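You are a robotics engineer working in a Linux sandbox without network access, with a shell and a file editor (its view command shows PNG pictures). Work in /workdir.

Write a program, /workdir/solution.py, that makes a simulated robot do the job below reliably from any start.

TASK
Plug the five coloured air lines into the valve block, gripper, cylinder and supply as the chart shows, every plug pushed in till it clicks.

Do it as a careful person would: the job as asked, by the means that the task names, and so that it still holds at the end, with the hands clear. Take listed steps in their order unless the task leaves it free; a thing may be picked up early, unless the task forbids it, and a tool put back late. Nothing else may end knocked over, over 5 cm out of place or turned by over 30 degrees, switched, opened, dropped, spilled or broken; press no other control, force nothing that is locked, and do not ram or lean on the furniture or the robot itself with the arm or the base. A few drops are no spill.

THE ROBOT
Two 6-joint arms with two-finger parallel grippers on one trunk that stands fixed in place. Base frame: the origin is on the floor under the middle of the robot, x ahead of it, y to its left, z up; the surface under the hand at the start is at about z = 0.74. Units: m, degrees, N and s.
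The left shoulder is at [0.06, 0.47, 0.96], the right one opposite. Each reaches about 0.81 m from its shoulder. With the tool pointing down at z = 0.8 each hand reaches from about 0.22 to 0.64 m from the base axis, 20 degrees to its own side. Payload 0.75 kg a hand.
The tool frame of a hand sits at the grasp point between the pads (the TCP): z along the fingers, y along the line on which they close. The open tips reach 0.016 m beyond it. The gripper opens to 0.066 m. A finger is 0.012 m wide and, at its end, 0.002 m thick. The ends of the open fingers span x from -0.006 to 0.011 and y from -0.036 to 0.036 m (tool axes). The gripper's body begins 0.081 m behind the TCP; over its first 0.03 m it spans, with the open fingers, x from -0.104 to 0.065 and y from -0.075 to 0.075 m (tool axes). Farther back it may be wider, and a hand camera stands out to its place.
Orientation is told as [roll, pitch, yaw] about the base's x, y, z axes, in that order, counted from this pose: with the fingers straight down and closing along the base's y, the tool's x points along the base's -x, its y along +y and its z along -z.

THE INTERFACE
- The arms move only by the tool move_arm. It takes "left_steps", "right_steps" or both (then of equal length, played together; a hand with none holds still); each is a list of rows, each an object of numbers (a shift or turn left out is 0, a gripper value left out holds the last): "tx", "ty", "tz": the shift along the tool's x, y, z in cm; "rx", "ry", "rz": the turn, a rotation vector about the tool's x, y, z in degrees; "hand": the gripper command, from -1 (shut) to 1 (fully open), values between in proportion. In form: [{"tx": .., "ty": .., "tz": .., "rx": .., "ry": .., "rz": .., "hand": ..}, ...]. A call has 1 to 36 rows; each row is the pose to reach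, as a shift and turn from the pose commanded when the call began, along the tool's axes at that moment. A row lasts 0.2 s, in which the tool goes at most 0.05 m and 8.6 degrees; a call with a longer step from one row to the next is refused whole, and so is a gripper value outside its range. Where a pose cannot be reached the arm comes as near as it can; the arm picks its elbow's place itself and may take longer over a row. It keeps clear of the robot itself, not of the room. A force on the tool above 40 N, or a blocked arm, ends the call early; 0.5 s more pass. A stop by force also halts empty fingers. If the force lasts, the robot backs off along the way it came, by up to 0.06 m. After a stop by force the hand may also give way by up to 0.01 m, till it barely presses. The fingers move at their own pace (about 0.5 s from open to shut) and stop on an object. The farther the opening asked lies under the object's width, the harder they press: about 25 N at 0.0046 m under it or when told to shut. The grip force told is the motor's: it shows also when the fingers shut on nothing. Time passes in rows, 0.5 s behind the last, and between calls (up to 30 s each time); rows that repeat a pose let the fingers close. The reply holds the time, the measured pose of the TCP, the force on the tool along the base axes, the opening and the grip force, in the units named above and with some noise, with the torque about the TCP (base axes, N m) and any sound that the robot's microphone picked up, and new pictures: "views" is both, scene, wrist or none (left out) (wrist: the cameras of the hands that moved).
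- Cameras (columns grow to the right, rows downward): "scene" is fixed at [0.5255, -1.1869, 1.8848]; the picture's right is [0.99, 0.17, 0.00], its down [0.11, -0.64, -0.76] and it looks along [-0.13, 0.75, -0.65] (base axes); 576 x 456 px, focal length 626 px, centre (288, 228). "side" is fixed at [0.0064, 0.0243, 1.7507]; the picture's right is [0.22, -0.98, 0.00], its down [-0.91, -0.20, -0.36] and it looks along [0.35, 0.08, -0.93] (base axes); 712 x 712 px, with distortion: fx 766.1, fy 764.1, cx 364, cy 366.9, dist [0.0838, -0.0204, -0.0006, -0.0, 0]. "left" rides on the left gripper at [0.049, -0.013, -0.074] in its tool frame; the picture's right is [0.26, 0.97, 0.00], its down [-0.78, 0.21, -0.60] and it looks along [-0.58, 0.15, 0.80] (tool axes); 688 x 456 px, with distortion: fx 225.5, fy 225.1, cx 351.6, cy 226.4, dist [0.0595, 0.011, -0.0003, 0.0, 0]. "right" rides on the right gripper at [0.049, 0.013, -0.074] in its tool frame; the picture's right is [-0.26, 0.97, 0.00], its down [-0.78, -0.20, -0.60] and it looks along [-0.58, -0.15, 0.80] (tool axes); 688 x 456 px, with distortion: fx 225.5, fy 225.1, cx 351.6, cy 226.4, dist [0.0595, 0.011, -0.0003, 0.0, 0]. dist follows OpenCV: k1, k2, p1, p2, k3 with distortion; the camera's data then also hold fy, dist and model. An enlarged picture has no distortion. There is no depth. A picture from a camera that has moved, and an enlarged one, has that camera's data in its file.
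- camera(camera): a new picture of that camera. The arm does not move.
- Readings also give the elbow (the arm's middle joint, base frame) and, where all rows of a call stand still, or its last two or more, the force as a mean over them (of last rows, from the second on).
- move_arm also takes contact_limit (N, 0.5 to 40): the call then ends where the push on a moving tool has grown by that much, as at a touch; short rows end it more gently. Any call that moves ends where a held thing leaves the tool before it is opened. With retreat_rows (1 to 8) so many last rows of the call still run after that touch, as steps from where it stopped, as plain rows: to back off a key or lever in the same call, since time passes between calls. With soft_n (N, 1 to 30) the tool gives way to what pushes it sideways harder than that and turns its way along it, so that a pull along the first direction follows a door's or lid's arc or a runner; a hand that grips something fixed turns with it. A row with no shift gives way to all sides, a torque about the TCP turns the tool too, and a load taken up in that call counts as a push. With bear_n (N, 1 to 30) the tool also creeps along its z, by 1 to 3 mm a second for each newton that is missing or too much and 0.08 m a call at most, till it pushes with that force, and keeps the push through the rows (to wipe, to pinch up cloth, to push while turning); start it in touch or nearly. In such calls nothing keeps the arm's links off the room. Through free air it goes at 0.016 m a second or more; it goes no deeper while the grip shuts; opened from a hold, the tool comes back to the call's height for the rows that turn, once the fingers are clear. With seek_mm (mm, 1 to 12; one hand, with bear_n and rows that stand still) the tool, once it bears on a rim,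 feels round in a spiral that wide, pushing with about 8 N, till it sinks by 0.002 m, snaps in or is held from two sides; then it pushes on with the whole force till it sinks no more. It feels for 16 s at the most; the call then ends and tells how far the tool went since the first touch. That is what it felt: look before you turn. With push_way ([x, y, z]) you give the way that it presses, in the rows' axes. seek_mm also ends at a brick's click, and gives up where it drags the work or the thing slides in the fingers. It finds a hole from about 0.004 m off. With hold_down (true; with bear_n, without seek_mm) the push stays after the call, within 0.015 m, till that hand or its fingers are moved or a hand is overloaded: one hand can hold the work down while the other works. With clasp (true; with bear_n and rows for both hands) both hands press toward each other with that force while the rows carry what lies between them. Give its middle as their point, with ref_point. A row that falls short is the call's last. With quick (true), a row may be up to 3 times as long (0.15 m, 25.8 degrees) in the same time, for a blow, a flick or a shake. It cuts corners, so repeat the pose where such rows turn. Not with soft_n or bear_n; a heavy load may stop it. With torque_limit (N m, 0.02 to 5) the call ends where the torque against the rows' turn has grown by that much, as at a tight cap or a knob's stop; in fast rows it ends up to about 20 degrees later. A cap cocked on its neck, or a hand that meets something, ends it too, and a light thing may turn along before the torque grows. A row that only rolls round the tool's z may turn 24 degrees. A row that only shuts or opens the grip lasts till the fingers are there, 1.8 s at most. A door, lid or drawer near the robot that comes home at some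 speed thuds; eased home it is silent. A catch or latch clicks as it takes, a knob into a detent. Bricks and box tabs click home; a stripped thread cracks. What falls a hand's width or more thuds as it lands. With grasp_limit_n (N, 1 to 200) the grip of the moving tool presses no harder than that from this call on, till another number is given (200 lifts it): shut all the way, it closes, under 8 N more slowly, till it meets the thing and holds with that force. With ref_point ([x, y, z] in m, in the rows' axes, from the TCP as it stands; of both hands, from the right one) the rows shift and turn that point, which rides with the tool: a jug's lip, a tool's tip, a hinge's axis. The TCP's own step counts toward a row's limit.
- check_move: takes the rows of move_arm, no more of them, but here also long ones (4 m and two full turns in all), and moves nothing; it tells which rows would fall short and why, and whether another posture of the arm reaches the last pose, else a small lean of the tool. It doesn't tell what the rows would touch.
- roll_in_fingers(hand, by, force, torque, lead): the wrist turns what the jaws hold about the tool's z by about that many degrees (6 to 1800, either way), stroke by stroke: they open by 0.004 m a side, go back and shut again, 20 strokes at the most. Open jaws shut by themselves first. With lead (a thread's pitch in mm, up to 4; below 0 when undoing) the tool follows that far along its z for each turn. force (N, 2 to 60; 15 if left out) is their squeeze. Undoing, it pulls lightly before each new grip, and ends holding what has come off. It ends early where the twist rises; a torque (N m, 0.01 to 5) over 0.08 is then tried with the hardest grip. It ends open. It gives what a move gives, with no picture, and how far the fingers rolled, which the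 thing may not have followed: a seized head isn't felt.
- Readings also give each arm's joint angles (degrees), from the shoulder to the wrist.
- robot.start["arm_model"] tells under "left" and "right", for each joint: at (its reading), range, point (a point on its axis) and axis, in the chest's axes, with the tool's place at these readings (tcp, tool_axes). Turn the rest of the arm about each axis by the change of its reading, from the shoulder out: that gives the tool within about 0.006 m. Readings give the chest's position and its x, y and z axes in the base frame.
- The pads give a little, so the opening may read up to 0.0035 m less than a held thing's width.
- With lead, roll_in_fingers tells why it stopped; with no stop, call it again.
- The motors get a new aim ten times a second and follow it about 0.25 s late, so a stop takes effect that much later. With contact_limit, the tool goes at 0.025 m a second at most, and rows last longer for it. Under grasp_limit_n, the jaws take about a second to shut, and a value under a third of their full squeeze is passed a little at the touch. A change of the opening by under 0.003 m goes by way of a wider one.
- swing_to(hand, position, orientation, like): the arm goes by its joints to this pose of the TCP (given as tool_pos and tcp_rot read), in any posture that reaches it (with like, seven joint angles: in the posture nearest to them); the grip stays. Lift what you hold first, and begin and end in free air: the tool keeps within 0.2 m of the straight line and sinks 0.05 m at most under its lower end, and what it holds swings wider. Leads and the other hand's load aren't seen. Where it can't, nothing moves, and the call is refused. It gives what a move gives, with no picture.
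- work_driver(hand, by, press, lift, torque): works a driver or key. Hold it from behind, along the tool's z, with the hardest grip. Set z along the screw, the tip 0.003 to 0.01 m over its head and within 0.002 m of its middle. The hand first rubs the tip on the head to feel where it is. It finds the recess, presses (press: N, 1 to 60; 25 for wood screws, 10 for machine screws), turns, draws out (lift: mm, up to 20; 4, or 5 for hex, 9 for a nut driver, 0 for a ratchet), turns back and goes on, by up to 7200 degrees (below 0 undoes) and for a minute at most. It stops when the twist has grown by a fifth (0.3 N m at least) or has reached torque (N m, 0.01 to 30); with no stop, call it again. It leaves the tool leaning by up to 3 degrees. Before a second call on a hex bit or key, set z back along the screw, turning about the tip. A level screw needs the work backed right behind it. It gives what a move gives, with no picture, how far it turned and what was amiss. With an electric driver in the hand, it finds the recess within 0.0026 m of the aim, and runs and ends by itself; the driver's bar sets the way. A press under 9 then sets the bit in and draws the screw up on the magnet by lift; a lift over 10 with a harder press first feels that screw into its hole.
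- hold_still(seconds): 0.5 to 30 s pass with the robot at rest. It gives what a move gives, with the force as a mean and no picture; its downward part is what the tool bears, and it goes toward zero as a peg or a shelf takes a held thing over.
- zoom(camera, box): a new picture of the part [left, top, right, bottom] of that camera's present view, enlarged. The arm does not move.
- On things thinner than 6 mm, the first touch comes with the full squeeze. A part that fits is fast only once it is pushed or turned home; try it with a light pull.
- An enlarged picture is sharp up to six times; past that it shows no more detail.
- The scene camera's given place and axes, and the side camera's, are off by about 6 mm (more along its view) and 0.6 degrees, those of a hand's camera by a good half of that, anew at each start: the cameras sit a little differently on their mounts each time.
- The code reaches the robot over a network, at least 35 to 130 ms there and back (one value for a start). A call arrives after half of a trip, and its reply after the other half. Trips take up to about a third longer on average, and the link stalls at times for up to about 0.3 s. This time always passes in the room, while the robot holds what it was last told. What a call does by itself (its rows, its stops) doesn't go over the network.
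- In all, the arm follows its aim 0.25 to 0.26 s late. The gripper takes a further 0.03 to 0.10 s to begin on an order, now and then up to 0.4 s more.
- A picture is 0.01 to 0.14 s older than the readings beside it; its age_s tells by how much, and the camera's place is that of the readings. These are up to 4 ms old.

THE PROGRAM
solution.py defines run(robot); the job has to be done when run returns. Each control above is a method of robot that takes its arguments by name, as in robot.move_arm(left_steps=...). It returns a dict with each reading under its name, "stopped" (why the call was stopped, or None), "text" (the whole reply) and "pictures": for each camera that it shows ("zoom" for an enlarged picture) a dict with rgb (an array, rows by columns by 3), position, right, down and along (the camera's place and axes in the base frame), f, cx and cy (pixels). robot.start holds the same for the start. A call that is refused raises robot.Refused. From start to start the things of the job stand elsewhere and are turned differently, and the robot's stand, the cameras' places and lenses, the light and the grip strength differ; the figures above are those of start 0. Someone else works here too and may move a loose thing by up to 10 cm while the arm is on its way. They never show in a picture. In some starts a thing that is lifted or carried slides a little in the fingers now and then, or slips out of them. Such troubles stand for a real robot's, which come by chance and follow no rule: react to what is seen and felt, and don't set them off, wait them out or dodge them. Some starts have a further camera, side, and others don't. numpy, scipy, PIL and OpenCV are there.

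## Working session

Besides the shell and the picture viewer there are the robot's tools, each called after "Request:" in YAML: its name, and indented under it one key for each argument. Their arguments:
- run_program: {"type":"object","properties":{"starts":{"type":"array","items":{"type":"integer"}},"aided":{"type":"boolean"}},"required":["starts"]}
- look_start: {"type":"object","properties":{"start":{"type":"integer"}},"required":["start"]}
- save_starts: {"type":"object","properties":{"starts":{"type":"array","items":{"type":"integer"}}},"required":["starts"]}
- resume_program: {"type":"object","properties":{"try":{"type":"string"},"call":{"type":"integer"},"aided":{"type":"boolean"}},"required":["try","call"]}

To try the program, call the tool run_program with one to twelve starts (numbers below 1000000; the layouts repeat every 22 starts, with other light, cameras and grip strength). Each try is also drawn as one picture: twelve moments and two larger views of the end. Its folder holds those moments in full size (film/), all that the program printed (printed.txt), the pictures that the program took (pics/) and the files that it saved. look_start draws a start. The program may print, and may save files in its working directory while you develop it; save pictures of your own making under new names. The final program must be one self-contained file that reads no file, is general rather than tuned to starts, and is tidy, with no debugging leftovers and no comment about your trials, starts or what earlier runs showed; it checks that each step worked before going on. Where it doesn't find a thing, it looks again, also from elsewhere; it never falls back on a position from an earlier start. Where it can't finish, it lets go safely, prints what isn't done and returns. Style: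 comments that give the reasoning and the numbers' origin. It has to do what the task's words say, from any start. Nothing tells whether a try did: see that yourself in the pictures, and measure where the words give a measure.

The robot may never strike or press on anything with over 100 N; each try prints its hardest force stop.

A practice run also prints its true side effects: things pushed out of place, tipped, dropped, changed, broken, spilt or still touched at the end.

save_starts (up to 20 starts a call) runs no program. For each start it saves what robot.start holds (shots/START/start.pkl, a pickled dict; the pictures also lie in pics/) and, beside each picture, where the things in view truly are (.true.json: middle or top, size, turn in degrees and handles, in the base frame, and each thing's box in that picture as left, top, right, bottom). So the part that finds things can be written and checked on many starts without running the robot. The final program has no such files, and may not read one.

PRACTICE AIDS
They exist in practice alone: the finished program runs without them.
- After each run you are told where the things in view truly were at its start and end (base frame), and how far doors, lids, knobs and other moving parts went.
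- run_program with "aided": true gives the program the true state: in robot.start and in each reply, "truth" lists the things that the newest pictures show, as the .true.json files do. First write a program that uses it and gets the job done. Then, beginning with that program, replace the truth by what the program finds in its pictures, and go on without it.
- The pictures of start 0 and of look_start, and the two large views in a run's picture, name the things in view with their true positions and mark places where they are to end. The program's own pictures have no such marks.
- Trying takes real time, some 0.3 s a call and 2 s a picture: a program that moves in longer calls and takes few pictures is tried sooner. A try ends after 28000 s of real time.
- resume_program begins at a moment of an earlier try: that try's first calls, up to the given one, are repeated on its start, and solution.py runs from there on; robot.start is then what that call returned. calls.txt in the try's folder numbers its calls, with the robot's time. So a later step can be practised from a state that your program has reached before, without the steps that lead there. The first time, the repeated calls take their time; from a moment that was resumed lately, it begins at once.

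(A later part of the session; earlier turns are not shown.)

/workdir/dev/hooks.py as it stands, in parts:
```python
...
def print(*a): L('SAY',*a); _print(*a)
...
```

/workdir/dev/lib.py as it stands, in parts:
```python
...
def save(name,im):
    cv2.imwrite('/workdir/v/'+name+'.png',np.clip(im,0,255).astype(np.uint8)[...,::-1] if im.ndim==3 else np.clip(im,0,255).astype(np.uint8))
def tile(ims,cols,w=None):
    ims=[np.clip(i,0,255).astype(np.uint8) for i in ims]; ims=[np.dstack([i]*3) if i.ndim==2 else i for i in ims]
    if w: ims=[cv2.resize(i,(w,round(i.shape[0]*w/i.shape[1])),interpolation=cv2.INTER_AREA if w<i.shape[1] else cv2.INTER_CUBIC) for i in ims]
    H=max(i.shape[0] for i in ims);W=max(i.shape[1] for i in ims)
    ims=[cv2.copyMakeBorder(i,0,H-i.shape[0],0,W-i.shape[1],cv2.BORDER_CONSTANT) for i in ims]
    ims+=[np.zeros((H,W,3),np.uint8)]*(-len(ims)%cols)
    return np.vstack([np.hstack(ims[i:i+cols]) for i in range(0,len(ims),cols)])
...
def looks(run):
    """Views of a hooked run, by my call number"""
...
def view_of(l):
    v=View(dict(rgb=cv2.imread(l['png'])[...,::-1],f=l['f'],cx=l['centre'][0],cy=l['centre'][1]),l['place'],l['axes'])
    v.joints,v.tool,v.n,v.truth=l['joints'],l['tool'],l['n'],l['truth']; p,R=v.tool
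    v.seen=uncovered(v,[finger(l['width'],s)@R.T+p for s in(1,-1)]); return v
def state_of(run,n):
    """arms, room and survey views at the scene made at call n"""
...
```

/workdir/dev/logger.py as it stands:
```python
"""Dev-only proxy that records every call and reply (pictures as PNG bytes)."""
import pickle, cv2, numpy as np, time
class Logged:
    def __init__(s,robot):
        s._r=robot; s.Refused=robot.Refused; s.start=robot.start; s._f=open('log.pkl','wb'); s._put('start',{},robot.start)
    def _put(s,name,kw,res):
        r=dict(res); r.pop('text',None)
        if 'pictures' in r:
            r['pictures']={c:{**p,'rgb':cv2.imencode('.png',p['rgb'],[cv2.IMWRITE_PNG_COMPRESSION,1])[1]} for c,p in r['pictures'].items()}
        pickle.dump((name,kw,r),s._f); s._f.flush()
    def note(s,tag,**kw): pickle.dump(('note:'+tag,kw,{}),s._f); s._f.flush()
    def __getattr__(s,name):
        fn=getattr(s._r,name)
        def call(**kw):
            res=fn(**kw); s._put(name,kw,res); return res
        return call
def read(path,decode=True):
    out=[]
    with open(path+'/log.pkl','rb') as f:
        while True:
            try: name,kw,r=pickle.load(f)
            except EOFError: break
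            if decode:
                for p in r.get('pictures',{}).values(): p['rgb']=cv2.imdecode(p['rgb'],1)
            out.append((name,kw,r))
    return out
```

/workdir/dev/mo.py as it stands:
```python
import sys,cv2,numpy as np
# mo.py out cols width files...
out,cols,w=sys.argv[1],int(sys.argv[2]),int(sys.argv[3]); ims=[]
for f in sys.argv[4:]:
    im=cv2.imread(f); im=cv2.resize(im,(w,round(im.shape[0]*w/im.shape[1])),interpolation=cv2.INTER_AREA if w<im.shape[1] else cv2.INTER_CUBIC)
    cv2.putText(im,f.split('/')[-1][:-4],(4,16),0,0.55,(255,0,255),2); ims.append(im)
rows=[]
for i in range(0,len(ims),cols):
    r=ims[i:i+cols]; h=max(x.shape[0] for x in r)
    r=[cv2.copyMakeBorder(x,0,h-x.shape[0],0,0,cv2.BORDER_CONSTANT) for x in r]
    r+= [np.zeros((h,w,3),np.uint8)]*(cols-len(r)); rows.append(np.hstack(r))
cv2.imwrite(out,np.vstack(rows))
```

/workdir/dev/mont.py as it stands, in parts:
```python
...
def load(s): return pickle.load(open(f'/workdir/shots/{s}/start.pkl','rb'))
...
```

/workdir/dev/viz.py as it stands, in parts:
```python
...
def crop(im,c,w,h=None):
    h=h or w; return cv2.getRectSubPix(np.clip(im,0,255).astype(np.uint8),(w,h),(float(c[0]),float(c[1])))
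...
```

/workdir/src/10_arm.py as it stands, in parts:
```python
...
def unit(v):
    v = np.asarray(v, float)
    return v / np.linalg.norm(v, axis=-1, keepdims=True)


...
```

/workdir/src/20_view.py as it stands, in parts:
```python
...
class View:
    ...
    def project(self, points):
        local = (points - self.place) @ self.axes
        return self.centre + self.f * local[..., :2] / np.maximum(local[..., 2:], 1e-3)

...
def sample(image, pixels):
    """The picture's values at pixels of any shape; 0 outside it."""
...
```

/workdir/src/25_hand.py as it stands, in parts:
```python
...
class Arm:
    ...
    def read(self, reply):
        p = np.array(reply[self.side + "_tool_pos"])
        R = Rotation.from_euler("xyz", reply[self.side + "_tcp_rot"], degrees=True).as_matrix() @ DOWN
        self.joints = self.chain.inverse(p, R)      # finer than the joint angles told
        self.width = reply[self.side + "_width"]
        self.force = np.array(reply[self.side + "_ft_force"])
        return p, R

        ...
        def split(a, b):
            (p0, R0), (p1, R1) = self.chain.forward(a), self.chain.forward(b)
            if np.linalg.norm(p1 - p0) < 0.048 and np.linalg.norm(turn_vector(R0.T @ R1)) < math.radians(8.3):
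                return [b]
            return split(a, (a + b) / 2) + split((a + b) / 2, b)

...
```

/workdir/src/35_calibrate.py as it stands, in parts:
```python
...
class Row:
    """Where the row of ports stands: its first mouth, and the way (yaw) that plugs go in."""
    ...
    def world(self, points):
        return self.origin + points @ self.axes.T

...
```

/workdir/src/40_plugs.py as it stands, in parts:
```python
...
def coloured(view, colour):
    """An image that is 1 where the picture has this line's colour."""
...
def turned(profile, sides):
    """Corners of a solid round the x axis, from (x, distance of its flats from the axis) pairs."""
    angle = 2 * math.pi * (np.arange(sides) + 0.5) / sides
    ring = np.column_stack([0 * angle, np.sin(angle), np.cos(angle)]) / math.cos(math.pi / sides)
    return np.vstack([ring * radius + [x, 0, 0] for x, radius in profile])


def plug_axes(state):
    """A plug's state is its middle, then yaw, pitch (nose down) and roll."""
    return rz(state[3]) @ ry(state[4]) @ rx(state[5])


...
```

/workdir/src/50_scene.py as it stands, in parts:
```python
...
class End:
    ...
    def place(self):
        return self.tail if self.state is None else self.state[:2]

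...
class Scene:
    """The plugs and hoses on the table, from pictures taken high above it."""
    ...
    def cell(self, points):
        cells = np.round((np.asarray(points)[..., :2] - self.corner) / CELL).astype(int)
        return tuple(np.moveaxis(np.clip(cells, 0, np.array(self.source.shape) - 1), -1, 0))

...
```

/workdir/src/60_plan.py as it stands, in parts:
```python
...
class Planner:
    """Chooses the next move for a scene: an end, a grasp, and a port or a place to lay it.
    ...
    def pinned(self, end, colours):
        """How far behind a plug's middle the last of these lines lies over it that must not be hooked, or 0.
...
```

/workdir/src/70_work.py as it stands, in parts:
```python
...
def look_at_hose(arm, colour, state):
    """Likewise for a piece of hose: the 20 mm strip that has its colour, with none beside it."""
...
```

```bash
cd /workdir; for a in "040_start299 122" "040_start301 298"; do set -- $a; echo "== $1"; awk -v n=$2 '{m=substr($0,2,3)+0} m>=n-12 && m<=n+5' runs/$1/log.txt | cut -c1-150; done; echo == 233; awk '{m=substr($0,2,3)+0} m>=241 && m<=327' runs/040_start233/log.txt | grep -E "MOVE|grip 0|hose moved|scene" | cut -c1-140; cd dev; ls ../runs/040_start233/dbg | awk -F_ '$1>=241 && $1<=340' | tr '\n' ' '; python3 mo.py ../v/a.png 3 680 ../runs/040_start233/dbg/{241,268,313}_scene.jpg ../runs/040_start233/dbg/{27,29,31}?_hose.jpg
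```

```text
== 040_start299
[111   182]  hold share 0.75 [ -1.7  -0.2 -11.4] [-0.  19.7  0. ] vs truth [2.9 1.7 0.7]
[111   182]  port B fit 0.94 [ 0.5 -0.1  0.2]
[112   183]   settle [-0.6  0.2  0.3] F [-13.8 -12.1   4.3]
[112   183]  push from [-4.6  0.2  0.3] [-0.1  0.2 -0.1]
[113   184]    at [ 1.  -1.5 -1.3] F [-14.3 -10.9   3.6] w 12.70
[114   185]    at [-6.4  1.  -3.7] F [16.7 15.3 -8.5] w 12.70
[115   186]    at [ 1.1  0.6 -0.6] F [-14.8 -12.9   4.2] w 12.70
[116   187]    at [ 3.9  0.7 -0.6] F [-19.5 -12.4   4.1] w 12.70
[117   188]    at [ 4.9  0.8 -0.9] F [-19.5  -9.8   4.3] w 12.70
[118   189]    at [ 5.7  1.2 -0.9] F [-23.8  -9.1   5.6] w 12.70
[119   190]    at [ 6.7  1.2 -1. ] F [-28.8 -13.    4. ] w 12.70
[120   191]    at [ 7.4  1.2 -1.2] F [-24.4  -6.9   2. ] w 12.70
[121   192]    at [ 9.   1.  -1.2] F [-24.4  -3.7   1.6] w 12.70
[122   193] STOP stopped in row 1 (right hand): the arm was blocked; the commanded pose is now the measured one
[122   193] heard snap
[122   193]    at [ 9.3  0.1 -0.8] F [-5.3 -4.5  1.1] w 12.70
[123   194]    at [ 9.3  0.1 -0.7] F [ 8.4  7.  -3.5] w 12.70
[123   194]  pushed True
[124   196]   grip 24.00 -> 24.00 tip z 36.87 F [ 2.7  2.7 -0.3]
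== 040_start301
[288   428]  hold share 0.75 [ -2.6  -0.2 -10.5] [ 0.4 20.1 -0. ] vs truth [4.3 0.7 0. ]
[288   428]  port PUSH fit 0.96 [-0.5 -0.7 -0.2]
[289   429]   settle [-1.3 -0.9 -0.1] F [-11.2  -9.    2.2]
[289   429]  push from [-5.3 -0.9 -0.1] [ 0.2  0.4 -0.3]
[290   430]    at [-0.8 -0.7 -2. ] F [-11.9 -10.3   3.4] w 13.00
[291   431]    at [-6.9  0.9 -2.5] F [15.  14.3 -6.1] w 13.10
[292   432]    at [1.  1.  1.1] F [-11.9 -11.2   2.3] w 13.10
[293   433]    at [-6.2  0.1 -1.6] F [14.9 13.2 -6.6] w 13.10
[294   434]    at [1.5 1.5 3. ] F [-13.7 -12.8   2.5] w 13.10
[295   435]    at [2.1 3.2 0.8] F [-19.8 -13.6   5.4] w 13.10
[296   436]    at [ 2.4  3.3 -1. ] F [-17.1  -6.2   6.3] w 13.10
[297   437]    at [ 2.7  3.5 -1.2] F [-30.5 -16.    8.7] w 13.10
[298   438] STOP stopped in row 1 (right hand): the force on the tool passed its limit at 40 N (the readings are from after the stop); the commanded p
[298   438]    at [ 1.7  4.3 -1.5] F [5.2 5.1 0.7] w 13.10
[299   439]    at [ 1.7  3.8 -0.8] F [-6.  -6.1 -1.9] w 13.10
[299   439]  pushed False
[302   442]  hold share 0.73 [ -2.6  -0.2 -10.7] [ 0.3 19.4  0.2] vs truth [4.  0.7 0.4]
[302   442]  port PUSH fit 0.96 [ 0.  -0.7  0. ]
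== 233
[241   353] scene [234, 236, 239, 241] yel:SS435 gre:SS440 blu:LL430 red:LL430 bla:LL480
[241   353] MOVE black plug left [ -23.8 -243.8] -71 t/l [36. 10.] w/a [22. -3.] -> [-105. -395.] cpu 0.41
[254   373] scene [247, 249, 252, 254] yel:SS435 gre:SS440 blu:LL430 red:LL430 bla:LL475
[254   373] MOVE black plug left [ -23.2 -243.4] -71 t/l [36. 10.] w/a [22. -3.] -> [-105. -395.] cpu 0.37
[268   395] scene [261, 263, 266, 268] yel:SS435 gre:SS440 blu:LL430 red:LL430 bla:LL480
[268   395] MOVE black hose right [ -61.  -314.4] 36 t/l [20. 12.] w/a [14.  0.] -> [-195. -455.] cpu 1.34
[271   402]  hose moved [-1.5  2.  -0. ] -1.33
[279   410]   grip 0.00 -> 0.00 tip z 4.06 F [-7.1 -6.5  4.3]
[292   426] scene [285, 287, 290, 292] yel:SS435 gre:SS440 blu:LL430 red:LL430 bla:LL480
[292   426] MOVE black hose right [ -74.8 -326.2] 32 t/l [20.  0.] w/a [14.  0.] -> [-195. -485.] cpu 1.29
[296   436]  hose moved [ 4.2 -6.7  0. ] -6.00
[300   441]   grip 0.00 -> 0.00 tip z 4.16 F [1.2 2.6 5. ]
[313   458] scene [306, 308, 311, 313] yel:SS435 gre:SS440 blu:LL430 red:LL430 bla:L?395
[313   458] MOVE black hose right [ -95.4 -338. ] 20 t/l [5. 0.] w/a [14.  0.] -> [-195. -395.] cpu 0.40
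[317   467]  hose moved [ 2.7 -7.5  0. ] -9.00
[325   476]   grip 0.00 -> 0.00 tip z 2.37 F [-5.7 -5.3 15.9]
241_scene.jpg 241_state.pkl 254_scene.jpg 254_state.pkl 268_scene.jpg 268_state.pkl 271_hose.jpg 292_scene.jpg 292_state.pkl 296_hose.jpg 313_scene.jpg 313_state.pkl 317_hose.jpg 338_scene.jpg 338_state.pkl 
```

View /workdir/v/a.png

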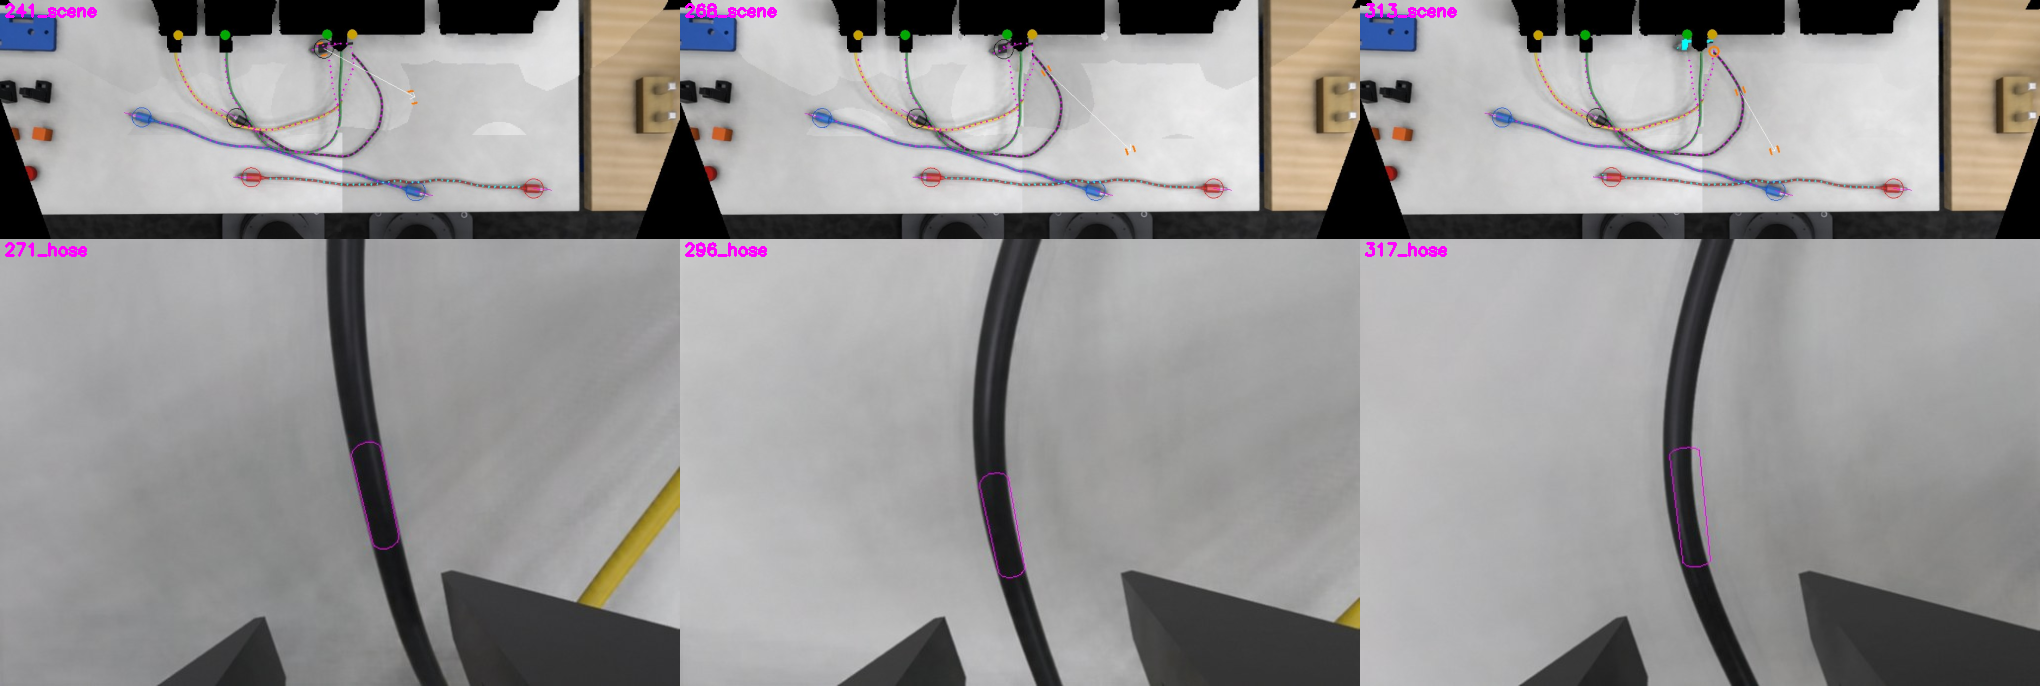

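```bash
cd /workdir/dev; cat > t_rise.py <<'E'
from lib import *
import re
PIECE=turned([(-0.012,0.00242),(0.012,0.00242)],12)
def rise(view,colour,state):
    """width of the hose across, in the picture, against that of one lying there"""
    image=coloured(view,colour); ax=plug_axes(state); ray=unit(state[:3]-view.place); across=unit(np.cross(ax[:,0],ray))
    offs=np.arange(-0.006,0.00601,0.0001)
    pts=state[:3]+np.linspace(-0.004,0.004,9)[:,None,None]*ax[:,0]+offs[:,None]*across
    w=np.median((sample(image,view.project(pts))>0.5).sum(1))*0.0001
    return w,(1-0.005/max(w,1e-4))*(view.place[2]-state[2])
class A: pass
for d in sorted(glob.glob('/workdir/runs/03[3-9]_start*')+glob.glob('/workdir/runs/040_start*')):
    if not os.path.exists(d+'/looks.pkl'): continue
    run=os.path.basename(d); Ls=open(d+'/log.txt').read().splitlines(); LK=None
    for i,l in enumerate(Ls):
        if ' hose moved' in l:
            n=int(l[1:].split()[0]); mv=[x for x in Ls[:i] if 'MOVE' in x]
            if not mv: continue
            m=re.search(r'MOVE (\w+) hose \w+ \[\s*(\S+)\s+(\S+?)\s*\] (\S+)',mv[-1]); sn=int(mv[-1][1:].split()[0])
            if not m: continue
            LK=LK or looks(run); S=pickle.load(open(f'{d}/dbg/{sn:03d}_state.pkl','rb')); row=Row(*S['row'])
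            st=np.array([*row.world(np.array([float(m[2])/1e3,float(m[3])/1e3,0.0025])),np.radians(float(m[4])),0,0])
            a=A(); v=view_of(LK[n]); a.look=lambda b:v
            try: st=look_at_hose(a,m[1],st)
            except Failed: continue
            g=[x for x in Ls[i:] if 'grip 0.00' in x][0]; wd=float(g.split('-> ')[1].split()[0])
            w,z=rise(v,m[1],st); print(run[:3],run[9:],n,m[1][:3],f'w {w*1e3:.1f} z {z*1e3:.0f} grip {wd}')
E
python3 t_rise.py > /tmp/rise.txt; awk '{k=$4; s[k]=s[k]" "$8 ($10<1.1||$10>5.5?"!":"")} END{for(k in s) print k":"s[k]}' /tmp/rise.txt; awk '$10<1.1||$10>5.5' /tmp/rise.txt; python3 mo.py ../v/a.png 2 900 $(ls ../runs/040_start233/dbg/*_scene.jpg | sed -n 3,8p)
```

```text
blu: -44 -33! -39 -46 -44
gre: -44 -44 -43 -46 -45 -43 -46 -43 -44 -47 -46 -45
red: -31
bla: -24 -25 -28 12 -17 -9 -32 -31 -23 -24 -16 -31 -35 -24 -56 -29! -29 -35 -12 -27 -36 -20 -25 -17 -28 -32 -32 -23 -2 -46 10! 4! -6! -3 -33 -28 -33 -23 -24 -30 -21 -13 -31 -2 -26 -35 -31 -11 -27 -23
yel: -33 -36 -35 -34 -41 -34 -35 -38 -35! -33 -35 -34 -35
035 233 488 bla w 4.1 z -29 grip 0.9
035 243 217 blu w 3.7 z -33 grip 0.0
040 233 271 bla w 5.5 z 10 grip 0.0
040 233 296 bla w 5.2 z 4 grip 0.0
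040 233 317 bla w 4.8 z -6 grip 0.0
040 238 113 yel w 3.8 z -35 grip 0.2
```

View /workdir/v/a.png

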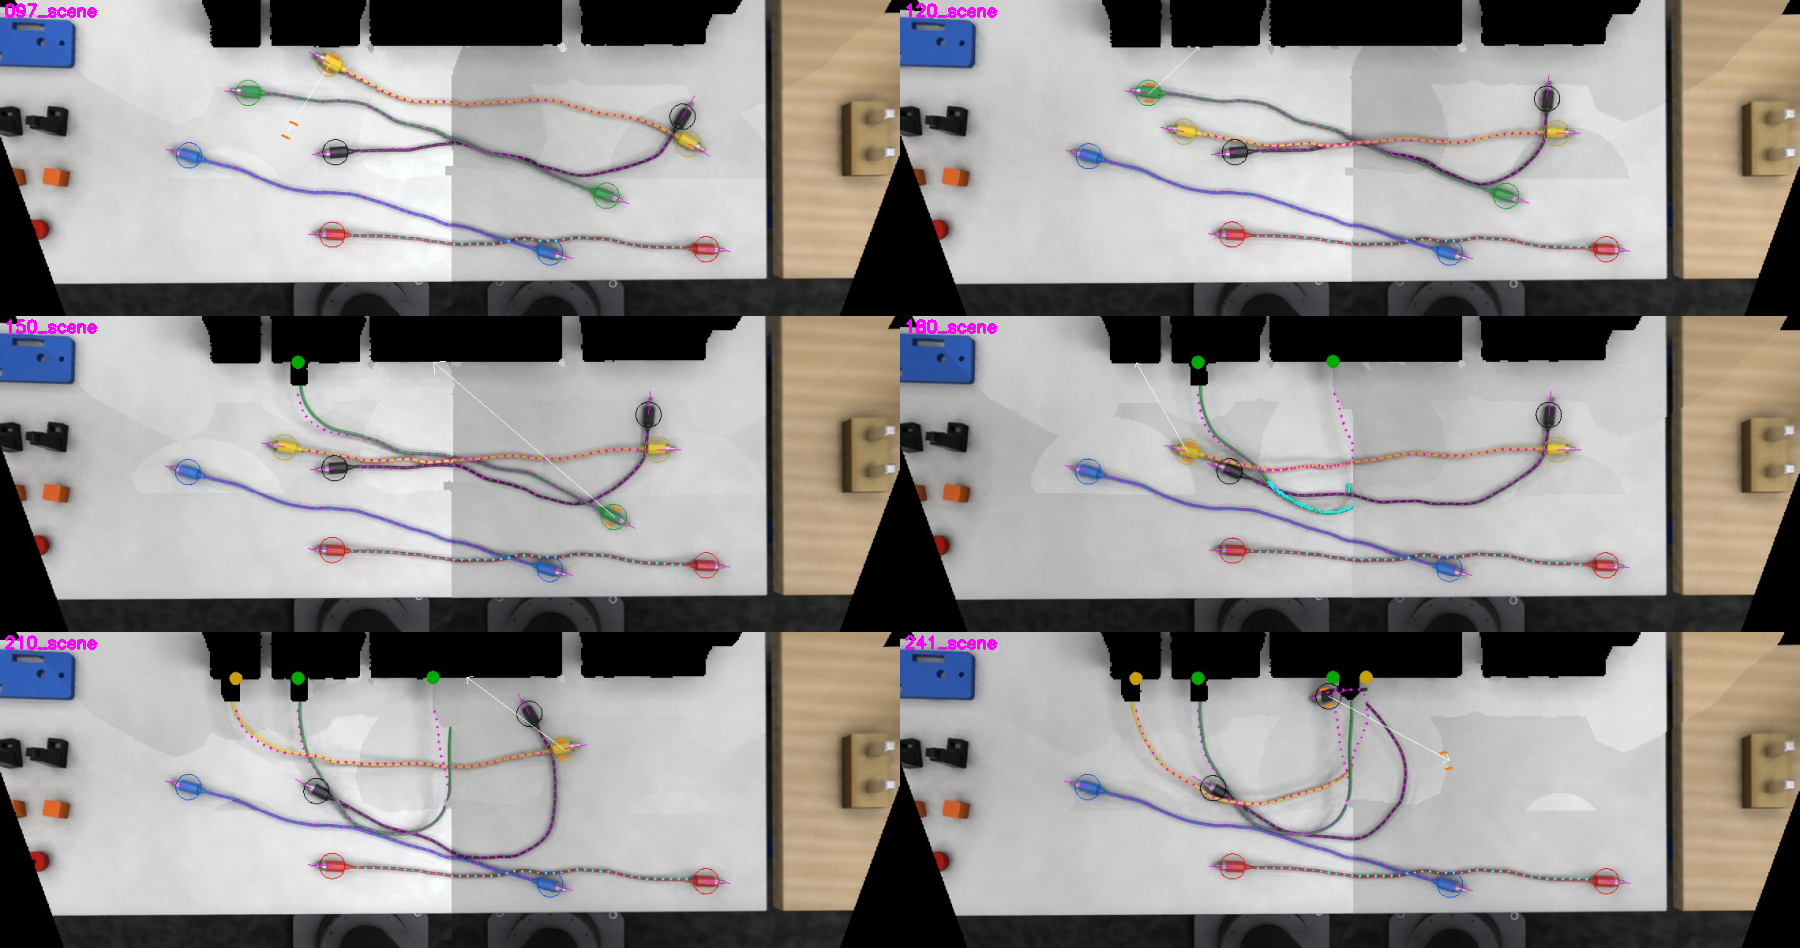

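```bash
cd /workdir/dev; cat > /tmp/t.py <<'E'
import sys; sys.path.insert(0,'/workdir/dev')
from lib import *
ims=[]
for run,n,col in (('040_start233',210,'yellow'),('040_start233',150,'green')):
    arms,room,views=state_of(run,n); sc=Scene(views,room); pl=Planner(sc,arms,[],collections.Counter(),0)
    end=[e for e in sc.ends[col] if not e.port][0]
    behind = np.arange(0.001, 0.05, 0.002)
    track = np.column_stack([np.interp(behind, np.append(0, 0.024 + 0.005 * np.arange(len(end.hose))), axis) for axis in np.vstack([end.state[:3], end.hose]).T])
    c=sc.cell(track); print(pl.pinned(end,pl.unfinished)); print(sc.maps['black'][c].round(1)); print(sc.maps[col][c].round(1))
    print((cKDTree(sc.ends['black'][0].hose[:,:2]).query(track[:,:2])[0]*1e3).round())
    v=views[sc.source[sc.cell(end.place)]]; ims.append(cv2.resize(crop(v.rgb,v.project(end.state[:3]),120),None,fx=4,fy=4))
save('a',tile(ims,2))
E
python3 /tmp/t.py
```

```text
0.0
[0. 0. 0. 0. 0. 0. 0. 0. 0. 0. 0. 0. 0. 0. 0. 0. 0. 0. 0. 0. 0. 0. 0. 0. 0.]
[1.  1.  1.  1.  1.  1.  1.  0.7 0.5 0.8 0.7 0.7 0.7 1.  1.  1.  1.  1.  0.9 1.  1.  1.  1.  1.  0.9]
[15. 13. 10.  8.  6.  4.  2.  1.  2.  4.  6.  8. 10. 11. 12. 14. 16. 18. 19. 21. 23. 25. 27. 28. 30.]
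0.0
[0. 0. 0. 0. 0. 0. 0. 0. 0. 0. 0. 0. 0. 0. 0. 0. 0. 0. 0. 0. 0. 0. 0. 0. 0.]
[0.9 0.9 0.9 0.9 0.9 0.9 1.  1.  1.  1.  0.9 0.8 0.9 0.9 0.7 0.9 0.9 1.  0.9 1.  1.  1.  1.  0.8 1. ]
[30. 28. 26. 25. 23. 21. 19. 17. 16. 14. 13. 11.  9.  8.  7.  6.  4.  4.  2.  1.  2.  3.  4.  5.  6.]
```

View /workdir/v/a.png

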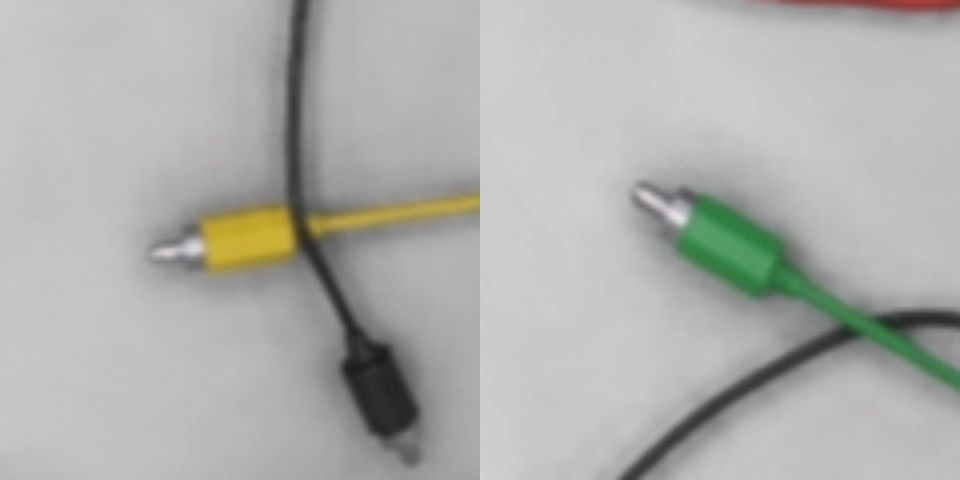

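```bash
cd /workdir && ls src && wc -l src/*.py && cat src/50_scene.py
```

```text
00_head.py
05_job.py
10_arm.py
20_view.py
25_hand.py
30_ports.py
35_calibrate.py
40_plugs.py
45_room.py
50_scene.py
55_survey.py
60_plan.py
70_work.py
80_run.py
    28 src/00_head.py
    15 src/05_job.py
    85 src/10_arm.py
   117 src/20_view.py
   251 src/25_hand.py
    88 src/30_ports.py
    58 src/35_calibrate.py
    76 src/40_plugs.py
    67 src/45_room.py
   255 src/50_scene.py
    90 src/55_survey.py
   396 src/60_plan.py
   225 src/70_work.py
    87 src/80_run.py
  1838 total
# ---- The map of the table --------------------------------------------------------------------------

CELL = 0.002        # of the map: a 5 mm hose is two to three cells wide
HOSE = 0.43         # from sleeve to sleeve
HOSE_Z = TABLE + 0.0025
JOINED = 6 * HOSE / CELL    # the most that the way along a whole hose may cost (see step_cost)
SLEEVE_END = 0.036  # how far a seated plug stands out of its port
SMALL_PARTS = 0.2   # this far left of the first port begin other parts in the lines' colours
PLUG_BALLS = (-0.019, 0.004), (-0.009, 0.007), (-0.003, 0.007), (0.004, 0.007), (0.018, 0.004)    # x, radius


def hose_height(from_port):
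    """From a plug in its port a hose takes 130 mm to sink to the table."""
    raised = ramp(from_port, 0.13, 0)
    return HOSE_Z + (PORT_Z - HOSE_Z) * raised ** 2 * (3 - 2 * raised)


class End:
    """One end of a line: in a port, lying (state), or out of sight (neither)."""

    def __init__(self, colour, tail, state=None, port=None):
        self.colour, self.tail, self.state, self.port = colour, tail[:2], state, port
        self.hose = self.other = None    # its hose from the tail on, a point every 5 mm, and the other end
        self.missing = 0.0               # how much more hose there is where it goes out of sight
        self.overhangs = False           # whether that is at the table's edge

    @property
    def place(self):
        return self.tail if self.state is None else self.state[:2]

    @property
    def hidden(self):
        return self.state is None and not self.port


def step_cost(shown, busy):
    """Of a step along a hose: about 1 where it shows, 8 where something may cover it, and 33 over bare table."""
    return 1 / (0.03 + np.maximum(shown ** 2, 0.1 * busy))


def evened(points, blur):
    """A way smoothed over so many of its points, with a point every 5 mm."""
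    points = ndimage.gaussian_filter1d(points, blur, axis=0, mode="nearest")
    walked = np.append(0, np.cumsum(np.linalg.norm(np.diff(points, axis=0), axis=1)))
    return np.column_stack([np.interp(np.arange(0, walked[-1] + 0.002, 0.005), walked, axis) for axis in points.T])


class Tracer:
    """Finds a hose as the cheapest way over a scene's map of its colour."""

    def __init__(self, scene, colour):
        image = scene.maps[colour]
        # Blurred, the middle of a hose reads 0.6; a patch over 26 mm wide is no hose.
        strength = ndimage.gaussian_filter(image, 0.8) / 0.6 * (ndimage.uniform_filter(image, 13) < 0.6)
        cost = step_cost(strength, scene.busy).ravel()
        index = np.arange(cost.size).reshape(image.shape)
        steps = [(index[:-1], index[1:], 1), (index[:, :-1], index[:, 1:], 1),
                 (index[:-1, :-1], index[1:, 1:], 1.414), (index[:-1, 1:], index[1:, :-1], 1.414)]
        a, b = (np.concatenate([step[k].ravel() for step in steps]) for k in (0, 1))
        length = np.concatenate([np.full(step[0].size, step[2]) for step in steps])
        self.graph = sparse.csr_matrix((length * (cost[a] + cost[b]) / 2, (a, b)), (cost.size,) * 2)
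        self.node = lambda point: index[scene.cell(point)]
        self.points = scene.grids[colour].reshape(-1, 3)
        pieces = ndimage.label(strength > 0.55, np.ones((3, 3)))[0].ravel()
        self.seed = self.points[(pieces == np.bincount(pieces, pieces > 0).argmax()).argmax()]    # on the longest piece

    def spread(self, start, limit):
        return dijkstra(self.graph, directed=False, indices=self.node(start), limit=limit, return_predecessors=True)

    def far_end(self, start):
        """Where the hose that begins at a point is last seen: the longest way that is not too dear."""
        total, before = self.spread(start, JOINED)
        reached = np.flatnonzero(before >= 0)
        steps = np.linalg.norm(self.points[reached] - self.points[before[reached]], axis=1)
        length = dijkstra(sparse.csr_matrix((steps, (before[reached], reached)), self.graph.shape), indices=self.node(start))
        return self.points[reached[(length[reached] / CELL - 0.2 * total[reached]).argmax()], :2]

    def joins(self, start, end):
        return self.spread(start, JOINED)[0][self.node(end)] < JOINED

    def way(self, start, end):
        """The hose between two points, a point every 5 mm."""
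        before, nodes = self.spread(start, math.inf)[1], [self.node(end)]
        while before[nodes[-1]] >= 0:
            nodes.append(before[nodes[-1]])
        return evened(self.points[nodes[::-1]], 1.5)


class Scene:
    """The plugs and hoses on the table, from pictures taken high above it."""

    def __init__(self, views, room):
        self.views, self.room = views, room
        self.corner = room.row.origin[:2] + [-0.42, -0.84]
        self.places = self.corner + CELL * np.stack(np.mgrid[:240, :570], -1)
        for view in views:
            clear = np.pad(view.seen * uncovered(view, room.solids(), 0.0003), 1).astype(np.uint8)
            view.inside = ramp(cv2.distanceTransform(clear, cv2.DIST_L2, 3)[1:-1, 1:-1], 0, 40) ** 0.5
        self.images = {colour: [coloured(view, colour) for view in views] for colour in LINES}
        self.grids, self.maps, self.sources = {}, {}, {}
        for colour, images in self.images.items():
            self.grids[colour] = self.surface(room.seated.intersection(LINES[colour]))
            self.maps[colour], self.sources[colour] = self.lay(images, self.grids[colour])
        colourless, self.source = self.lay([1 - saturation(view.rgb) for view in views], self.surface([]))
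        self.busy = np.maximum(np.max(list(self.maps.values()), 0), 0.5 * (self.source < 0))
        # The table is the outline of the largest bare patch; spots under 10 mm, such as the bright
        # screws of the arms' bases, don't count. What shows beyond it doesn't lie on it.
        bare = ndimage.binary_opening((self.busy < 0.4) & (colourless > 0.8), np.ones((5, 5)))
        patches = ndimage.label(ndimage.binary_dilation(bare, iterations=3))[0]
        largest = bare & (patches == np.bincount(patches.ravel(), bare.ravel()).argmax())
        table = cv2.fillConvexPoly(np.zeros(bare.shape, np.uint8), cv2.convexHull(cv2.findNonZero(largest.astype(np.uint8))), 1)
        self.inland = ndimage.distance_transform_edt(table) * CELL
        behind, aside = np.moveaxis(room.row.local(self.surface([]))[..., :2], -1, 0)
        self.allowed = {colour: (self.inland > 0.003) & (aside < SMALL_PARTS) for colour in LINES}
        # The units have black plates, and the floor beside the edge is as dark.
        self.allowed["black"] &= ((behind < 0) | (np.abs(aside + 0.28) > 0.33)) & (self.inland > 0.007)
        for colour, image in self.maps.items():
            image *= self.allowed[colour]
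            image *= ~ndimage.maximum_filter(ndimage.uniform_filter(image, 25) > 0.55, 27)    # too large for a line
        self.strays = {colour: np.zeros((0, 3)) for colour in LINES}    # hose that the tracing has cut off
        self.ends = {colour: self.find_line(colour) for colour in LINES}

    def surface(self, ports):
        """Where a hose is to be expected if it comes straight out of these ports."""
        apart = np.ones(self.places.shape[:2])
        for port in ports:
            apart = np.minimum(apart, np.linalg.norm(self.places - self.room.row.mouth(port)[:2], axis=2))
        return np.dstack([self.places, hose_height(apart - SLEEVE_END)])

    def lay(self, images, grid):
        """A map, and which picture each cell is from (-1: none): the steepest, away from any border."""
        pixels = [view.project(grid) for view in self.views]
        merits = [sample(view.inside, at) * unit(view.place - grid)[..., 2] for view, at in zip(self.views, pixels)]
        source = np.where(np.max(merits, 0) > 0.05, np.argmax(merits, 0), -1)
        return sum(sample(image, at) * (source == k) for k, (image, at) in enumerate(zip(images, pixels))), source

    def cell(self, points):
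        cells = np.round((np.asarray(points)[..., :2] - self.corner) / CELL).astype(int)
        return tuple(np.moveaxis(np.clip(cells, 0, np.array(self.source.shape) - 1), -1, 0))

    def shows_in(self, colour, port):
        """Whether the colour is where the back of a seated plug would be."""
        row = self.room.row
        spots = np.array([[-back, side, 0] for back in (0.022, 0.027, 0.032) for side in (-0.002, 0, 0.002)])
        spots = row.mouth(port) + spots @ row.axes.T
        return max((sample(image, view.project(spots)) * sample(view.seen, view.project(spots))).mean()
                   for view, image in zip(self.views, self.images[colour])) > 0.5

    def find_plugs(self, colour):
        """Lying plugs of a colour, the plainest first. They are where the colour is thickest:
        blurred over 5 mm, a hose reads under 0.4 and a plug 0.8."""
        thick = ndimage.gaussian_filter(self.maps[colour], 0.005 / CELL)
        peaks = np.argwhere((thick == ndimage.maximum_filter(thick, 9)) & (thick > 0.42) & (self.sources[colour] >= 0))
        found = []
        for cell in sorted(map(tuple, peaks), key=lambda cell: -thick[cell])[:12]:
            view, image = self.views[self.sources[colour][cell]], self.images[colour][self.sources[colour][cell]]
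            middle = view.on_level(view.project(self.grids[colour][cell]), LYING_Z)
            found.append(plug_near(view, image * (view.inside > 0), middle, 0.008, np.radians(np.arange(0, 360, 15))))
        plugs = []
        for state, likeness in sorted(found, key=lambda plug: -plug[1]):
            new = all(np.linalg.norm(state[:2] - other[:2]) > 0.012 for other in plugs)
            if likeness > 0.55 and new and self.inland[self.cell(state)] > 0.004:
                plugs.append(state)
        return plugs

    def find_line(self, colour):
        """The two ends of a line, or none if it doesn't show."""
        row, tracer, lying = self.room.row, Tracer(self, colour), []
        seated = [End(colour, row.mouth(port) - (SLEEVE_END + 0.004) * row.axes[:, 0], port=port)
                  for port in LINES[colour] if port in self.room.seated]
        ends = [end for end in seated if self.shows_in(colour, end.port)]
        if len(ends) < 2:
            lying = [End(colour, state[:3] - 0.024 * plug_axes(state)[:, 0], state) for state in self.find_plugs(colour)]
            # A stray part may have the same colour, but it has no hose. At the units' foot none need show.
            lying = [end for end in lying if np.linalg.norm(tracer.far_end(end.tail) - end.tail) > 0.07
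                     or np.linalg.norm(row.mouths[:, :2] - end.place, axis=1).min() < 0.06]
            ends, lying = (ends, lying) if ends else (lying[:1], lying[1:])
            ends += sorted(lying, key=lambda end: not tracer.joins(ends[0].tail, end.tail))
        # A plug that has clicked but doesn't show is taken to be hidden, unless it lies elsewhere.
        ends = (ends + [end for end in seated if end not in ends])[:2]
        while len(ends) < 2:
            ends.append(End(colour, tracer.far_end(ends[0].tail if ends else tracer.seed)))
        hose = self.lowered(colour, tracer.way(ends[0].tail, ends[1].tail), ends)
        length = lambda points: 0.005 * (len(points) - 1)
        if length(hose) < HOSE / 3 and ends[0].hidden:    # no plug, and too little hose
            return []
        if length(hose) < HOSE - 0.06 and ends[0].port and not ends[1].port:
            looped, end = self.follow(ends[0], lying)
            if length(looped) > length(hose) + 0.06:    # else the loop stands upright and is seen on edge
                hose, ends[1] = looped, end
        if length(hose) < HOSE - 0.015:
            shown = self.grids[colour][self.maps[colour] > 0.8]
            traced = cKDTree(np.vstack([hose[:, :2], *(end.place for end in ends)]))
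            self.strays[colour] = shown[traced.query(shown[:, :2])[0] > 0.016]    # a plug is within that of its middle
        ends[0].hose, ends[0].other, ends[1].hose, ends[1].other = hose, ends[1], hose[::-1], ends[0]
        for end in ends:
            if end.hidden:
                end.tail, end.missing = end.hose[0, :2], max(HOSE - length(hose), 0)
                end.overhangs = self.inland[self.cell(end.tail)] < 0.012
        return ends

    def lowered(self, colour, hose, ends):
        """A hose that curls back lies lower than the map took it to, so its points move on along their rays."""
        walked = 0.005 * np.arange(len(hose))
        heights = hose_height(np.minimum(walked if ends[0].port else 1, walked[::-1] if ends[1].port else 1))
        rays = hose - np.array([view.place for view in self.views])[self.sources[colour][self.cell(hose)]]
        return hose + rays * ((heights - hose[:, 2]) / rays[:, 2])[:, None]

    def follow(self, seated, lying):
        """The hose from a seated plug on, and its other end: one of the lying plugs, or where it is last seen.

        The cheapest way cuts off a loop. So here the hose is followed in steps of 10 mm, and the 1000
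        best ways are kept that bend no tighter than it can (15 mm radius) and use no piece twice."""
        colour, row, bends = seated.colour, self.room.row, np.radians([0, 7, -7, 15, -15, 25, -25, 37, -37])
        ways = np.array([[[*seated.tail, PORT_Z, row.yaw + math.pi, 0]]])    # for each step: point, heading, cost so far
        for walked in np.arange(0.01, HOSE + 0.005, 0.01):
            turns, ways = np.tile(bends, len(ways)), np.repeat(ways, len(bends), 0)
            yaws = ways[:, -1, 3] + turns
            points = ways[:, -1, :3] + 0.01 * np.column_stack([np.cos(yaws), np.sin(yaws), 0 * yaws])
            points[:, 2], cells = hose_height(walked), self.cell(points)
            new = np.linalg.norm(ways[:, :-3, :2] - points[:, None, :2], axis=2).min(1, initial=1) > 0.007
            shown = self.lay(self.images[colour], points)[0] * self.allowed[colour][cells] * new
            costs = ways[:, -1, 4] + 12 * turns ** 2 + step_cost(shown, self.busy[cells] * (row.local(points)[:, 0] < 0.005))
            order = np.argsort(costs)
            alike = np.round(np.column_stack([points[:, :2] / 0.003, wrap(yaws) / 0.2]))[order]
            best = order[np.sort(np.unique(alike, axis=0, return_index=True)[1])[:1000]]
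            ways = np.hstack([ways, np.column_stack([points, yaws, costs])[:, None]])[best]
        # A way ends at a plug if one of its last steps comes to that plug's tail from behind.
        last, options = ways[:, -4:], []
        for end in lying:
            misses = np.linalg.norm(last[..., :2] - end.tail, axis=2) + 0.02 * np.abs(wrap(last[..., 3] - end.state[3]))
            k = (ways[:, -1, 4] + 2000 * misses.min(1)).argmin()
            options.append((ways[k, -1, 4] + 2000 * misses[k].min(), ways[k, :misses[k].argmin() - 4, :3], end))
        cost, way, end = min(options, key=lambda option: option[0], default=(math.inf, None, None))
        if cost < ways[0, -1, 4] + 80:
            return evened(np.vstack([way, [*end.tail, HOSE_Z]]), 0.3), end
        hose = evened(ways[0, :max((np.arange(ways.shape[1]) - 0.2 * ways[0, :, 4]).argmax(), 1) + 1, :3], 0.3)
        return hose, End(colour, hose[-1])

    def lies_over(self, colour, own, points):
        """At which points of one line another one lies over it: it is higher there, or hides it."""
        cells = self.cell(points)
        shown = self.maps[colour][cells]
        return (shown > 0.5) & ((self.grids[colour][cells][:, 2] > points[:, 2] + 0.004) | (shown > self.maps[own][cells]))

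    def clutter(self, colours, without=None):
        """Balls (x, y, z, radius) along these lines, less one end and the start of its hose."""
        balls = [np.zeros((0, 4))]
        for ends in filter(None, map(self.ends.get, colours)):
            hose = np.vstack([without.hose[8:] if without in ends else ends[0].hose, self.strays[ends[0].colour]])
            balls.append(np.column_stack([hose, np.full(len(hose), 0.0025)]))
            for end in ends:
                if end is not without and end.state is not None:
                    balls.append([[*(end.state[:3] + x * plug_axes(end.state)[:, 0]), radius] for x, radius in PLUG_BALLS])
        return np.vstack(balls)
```

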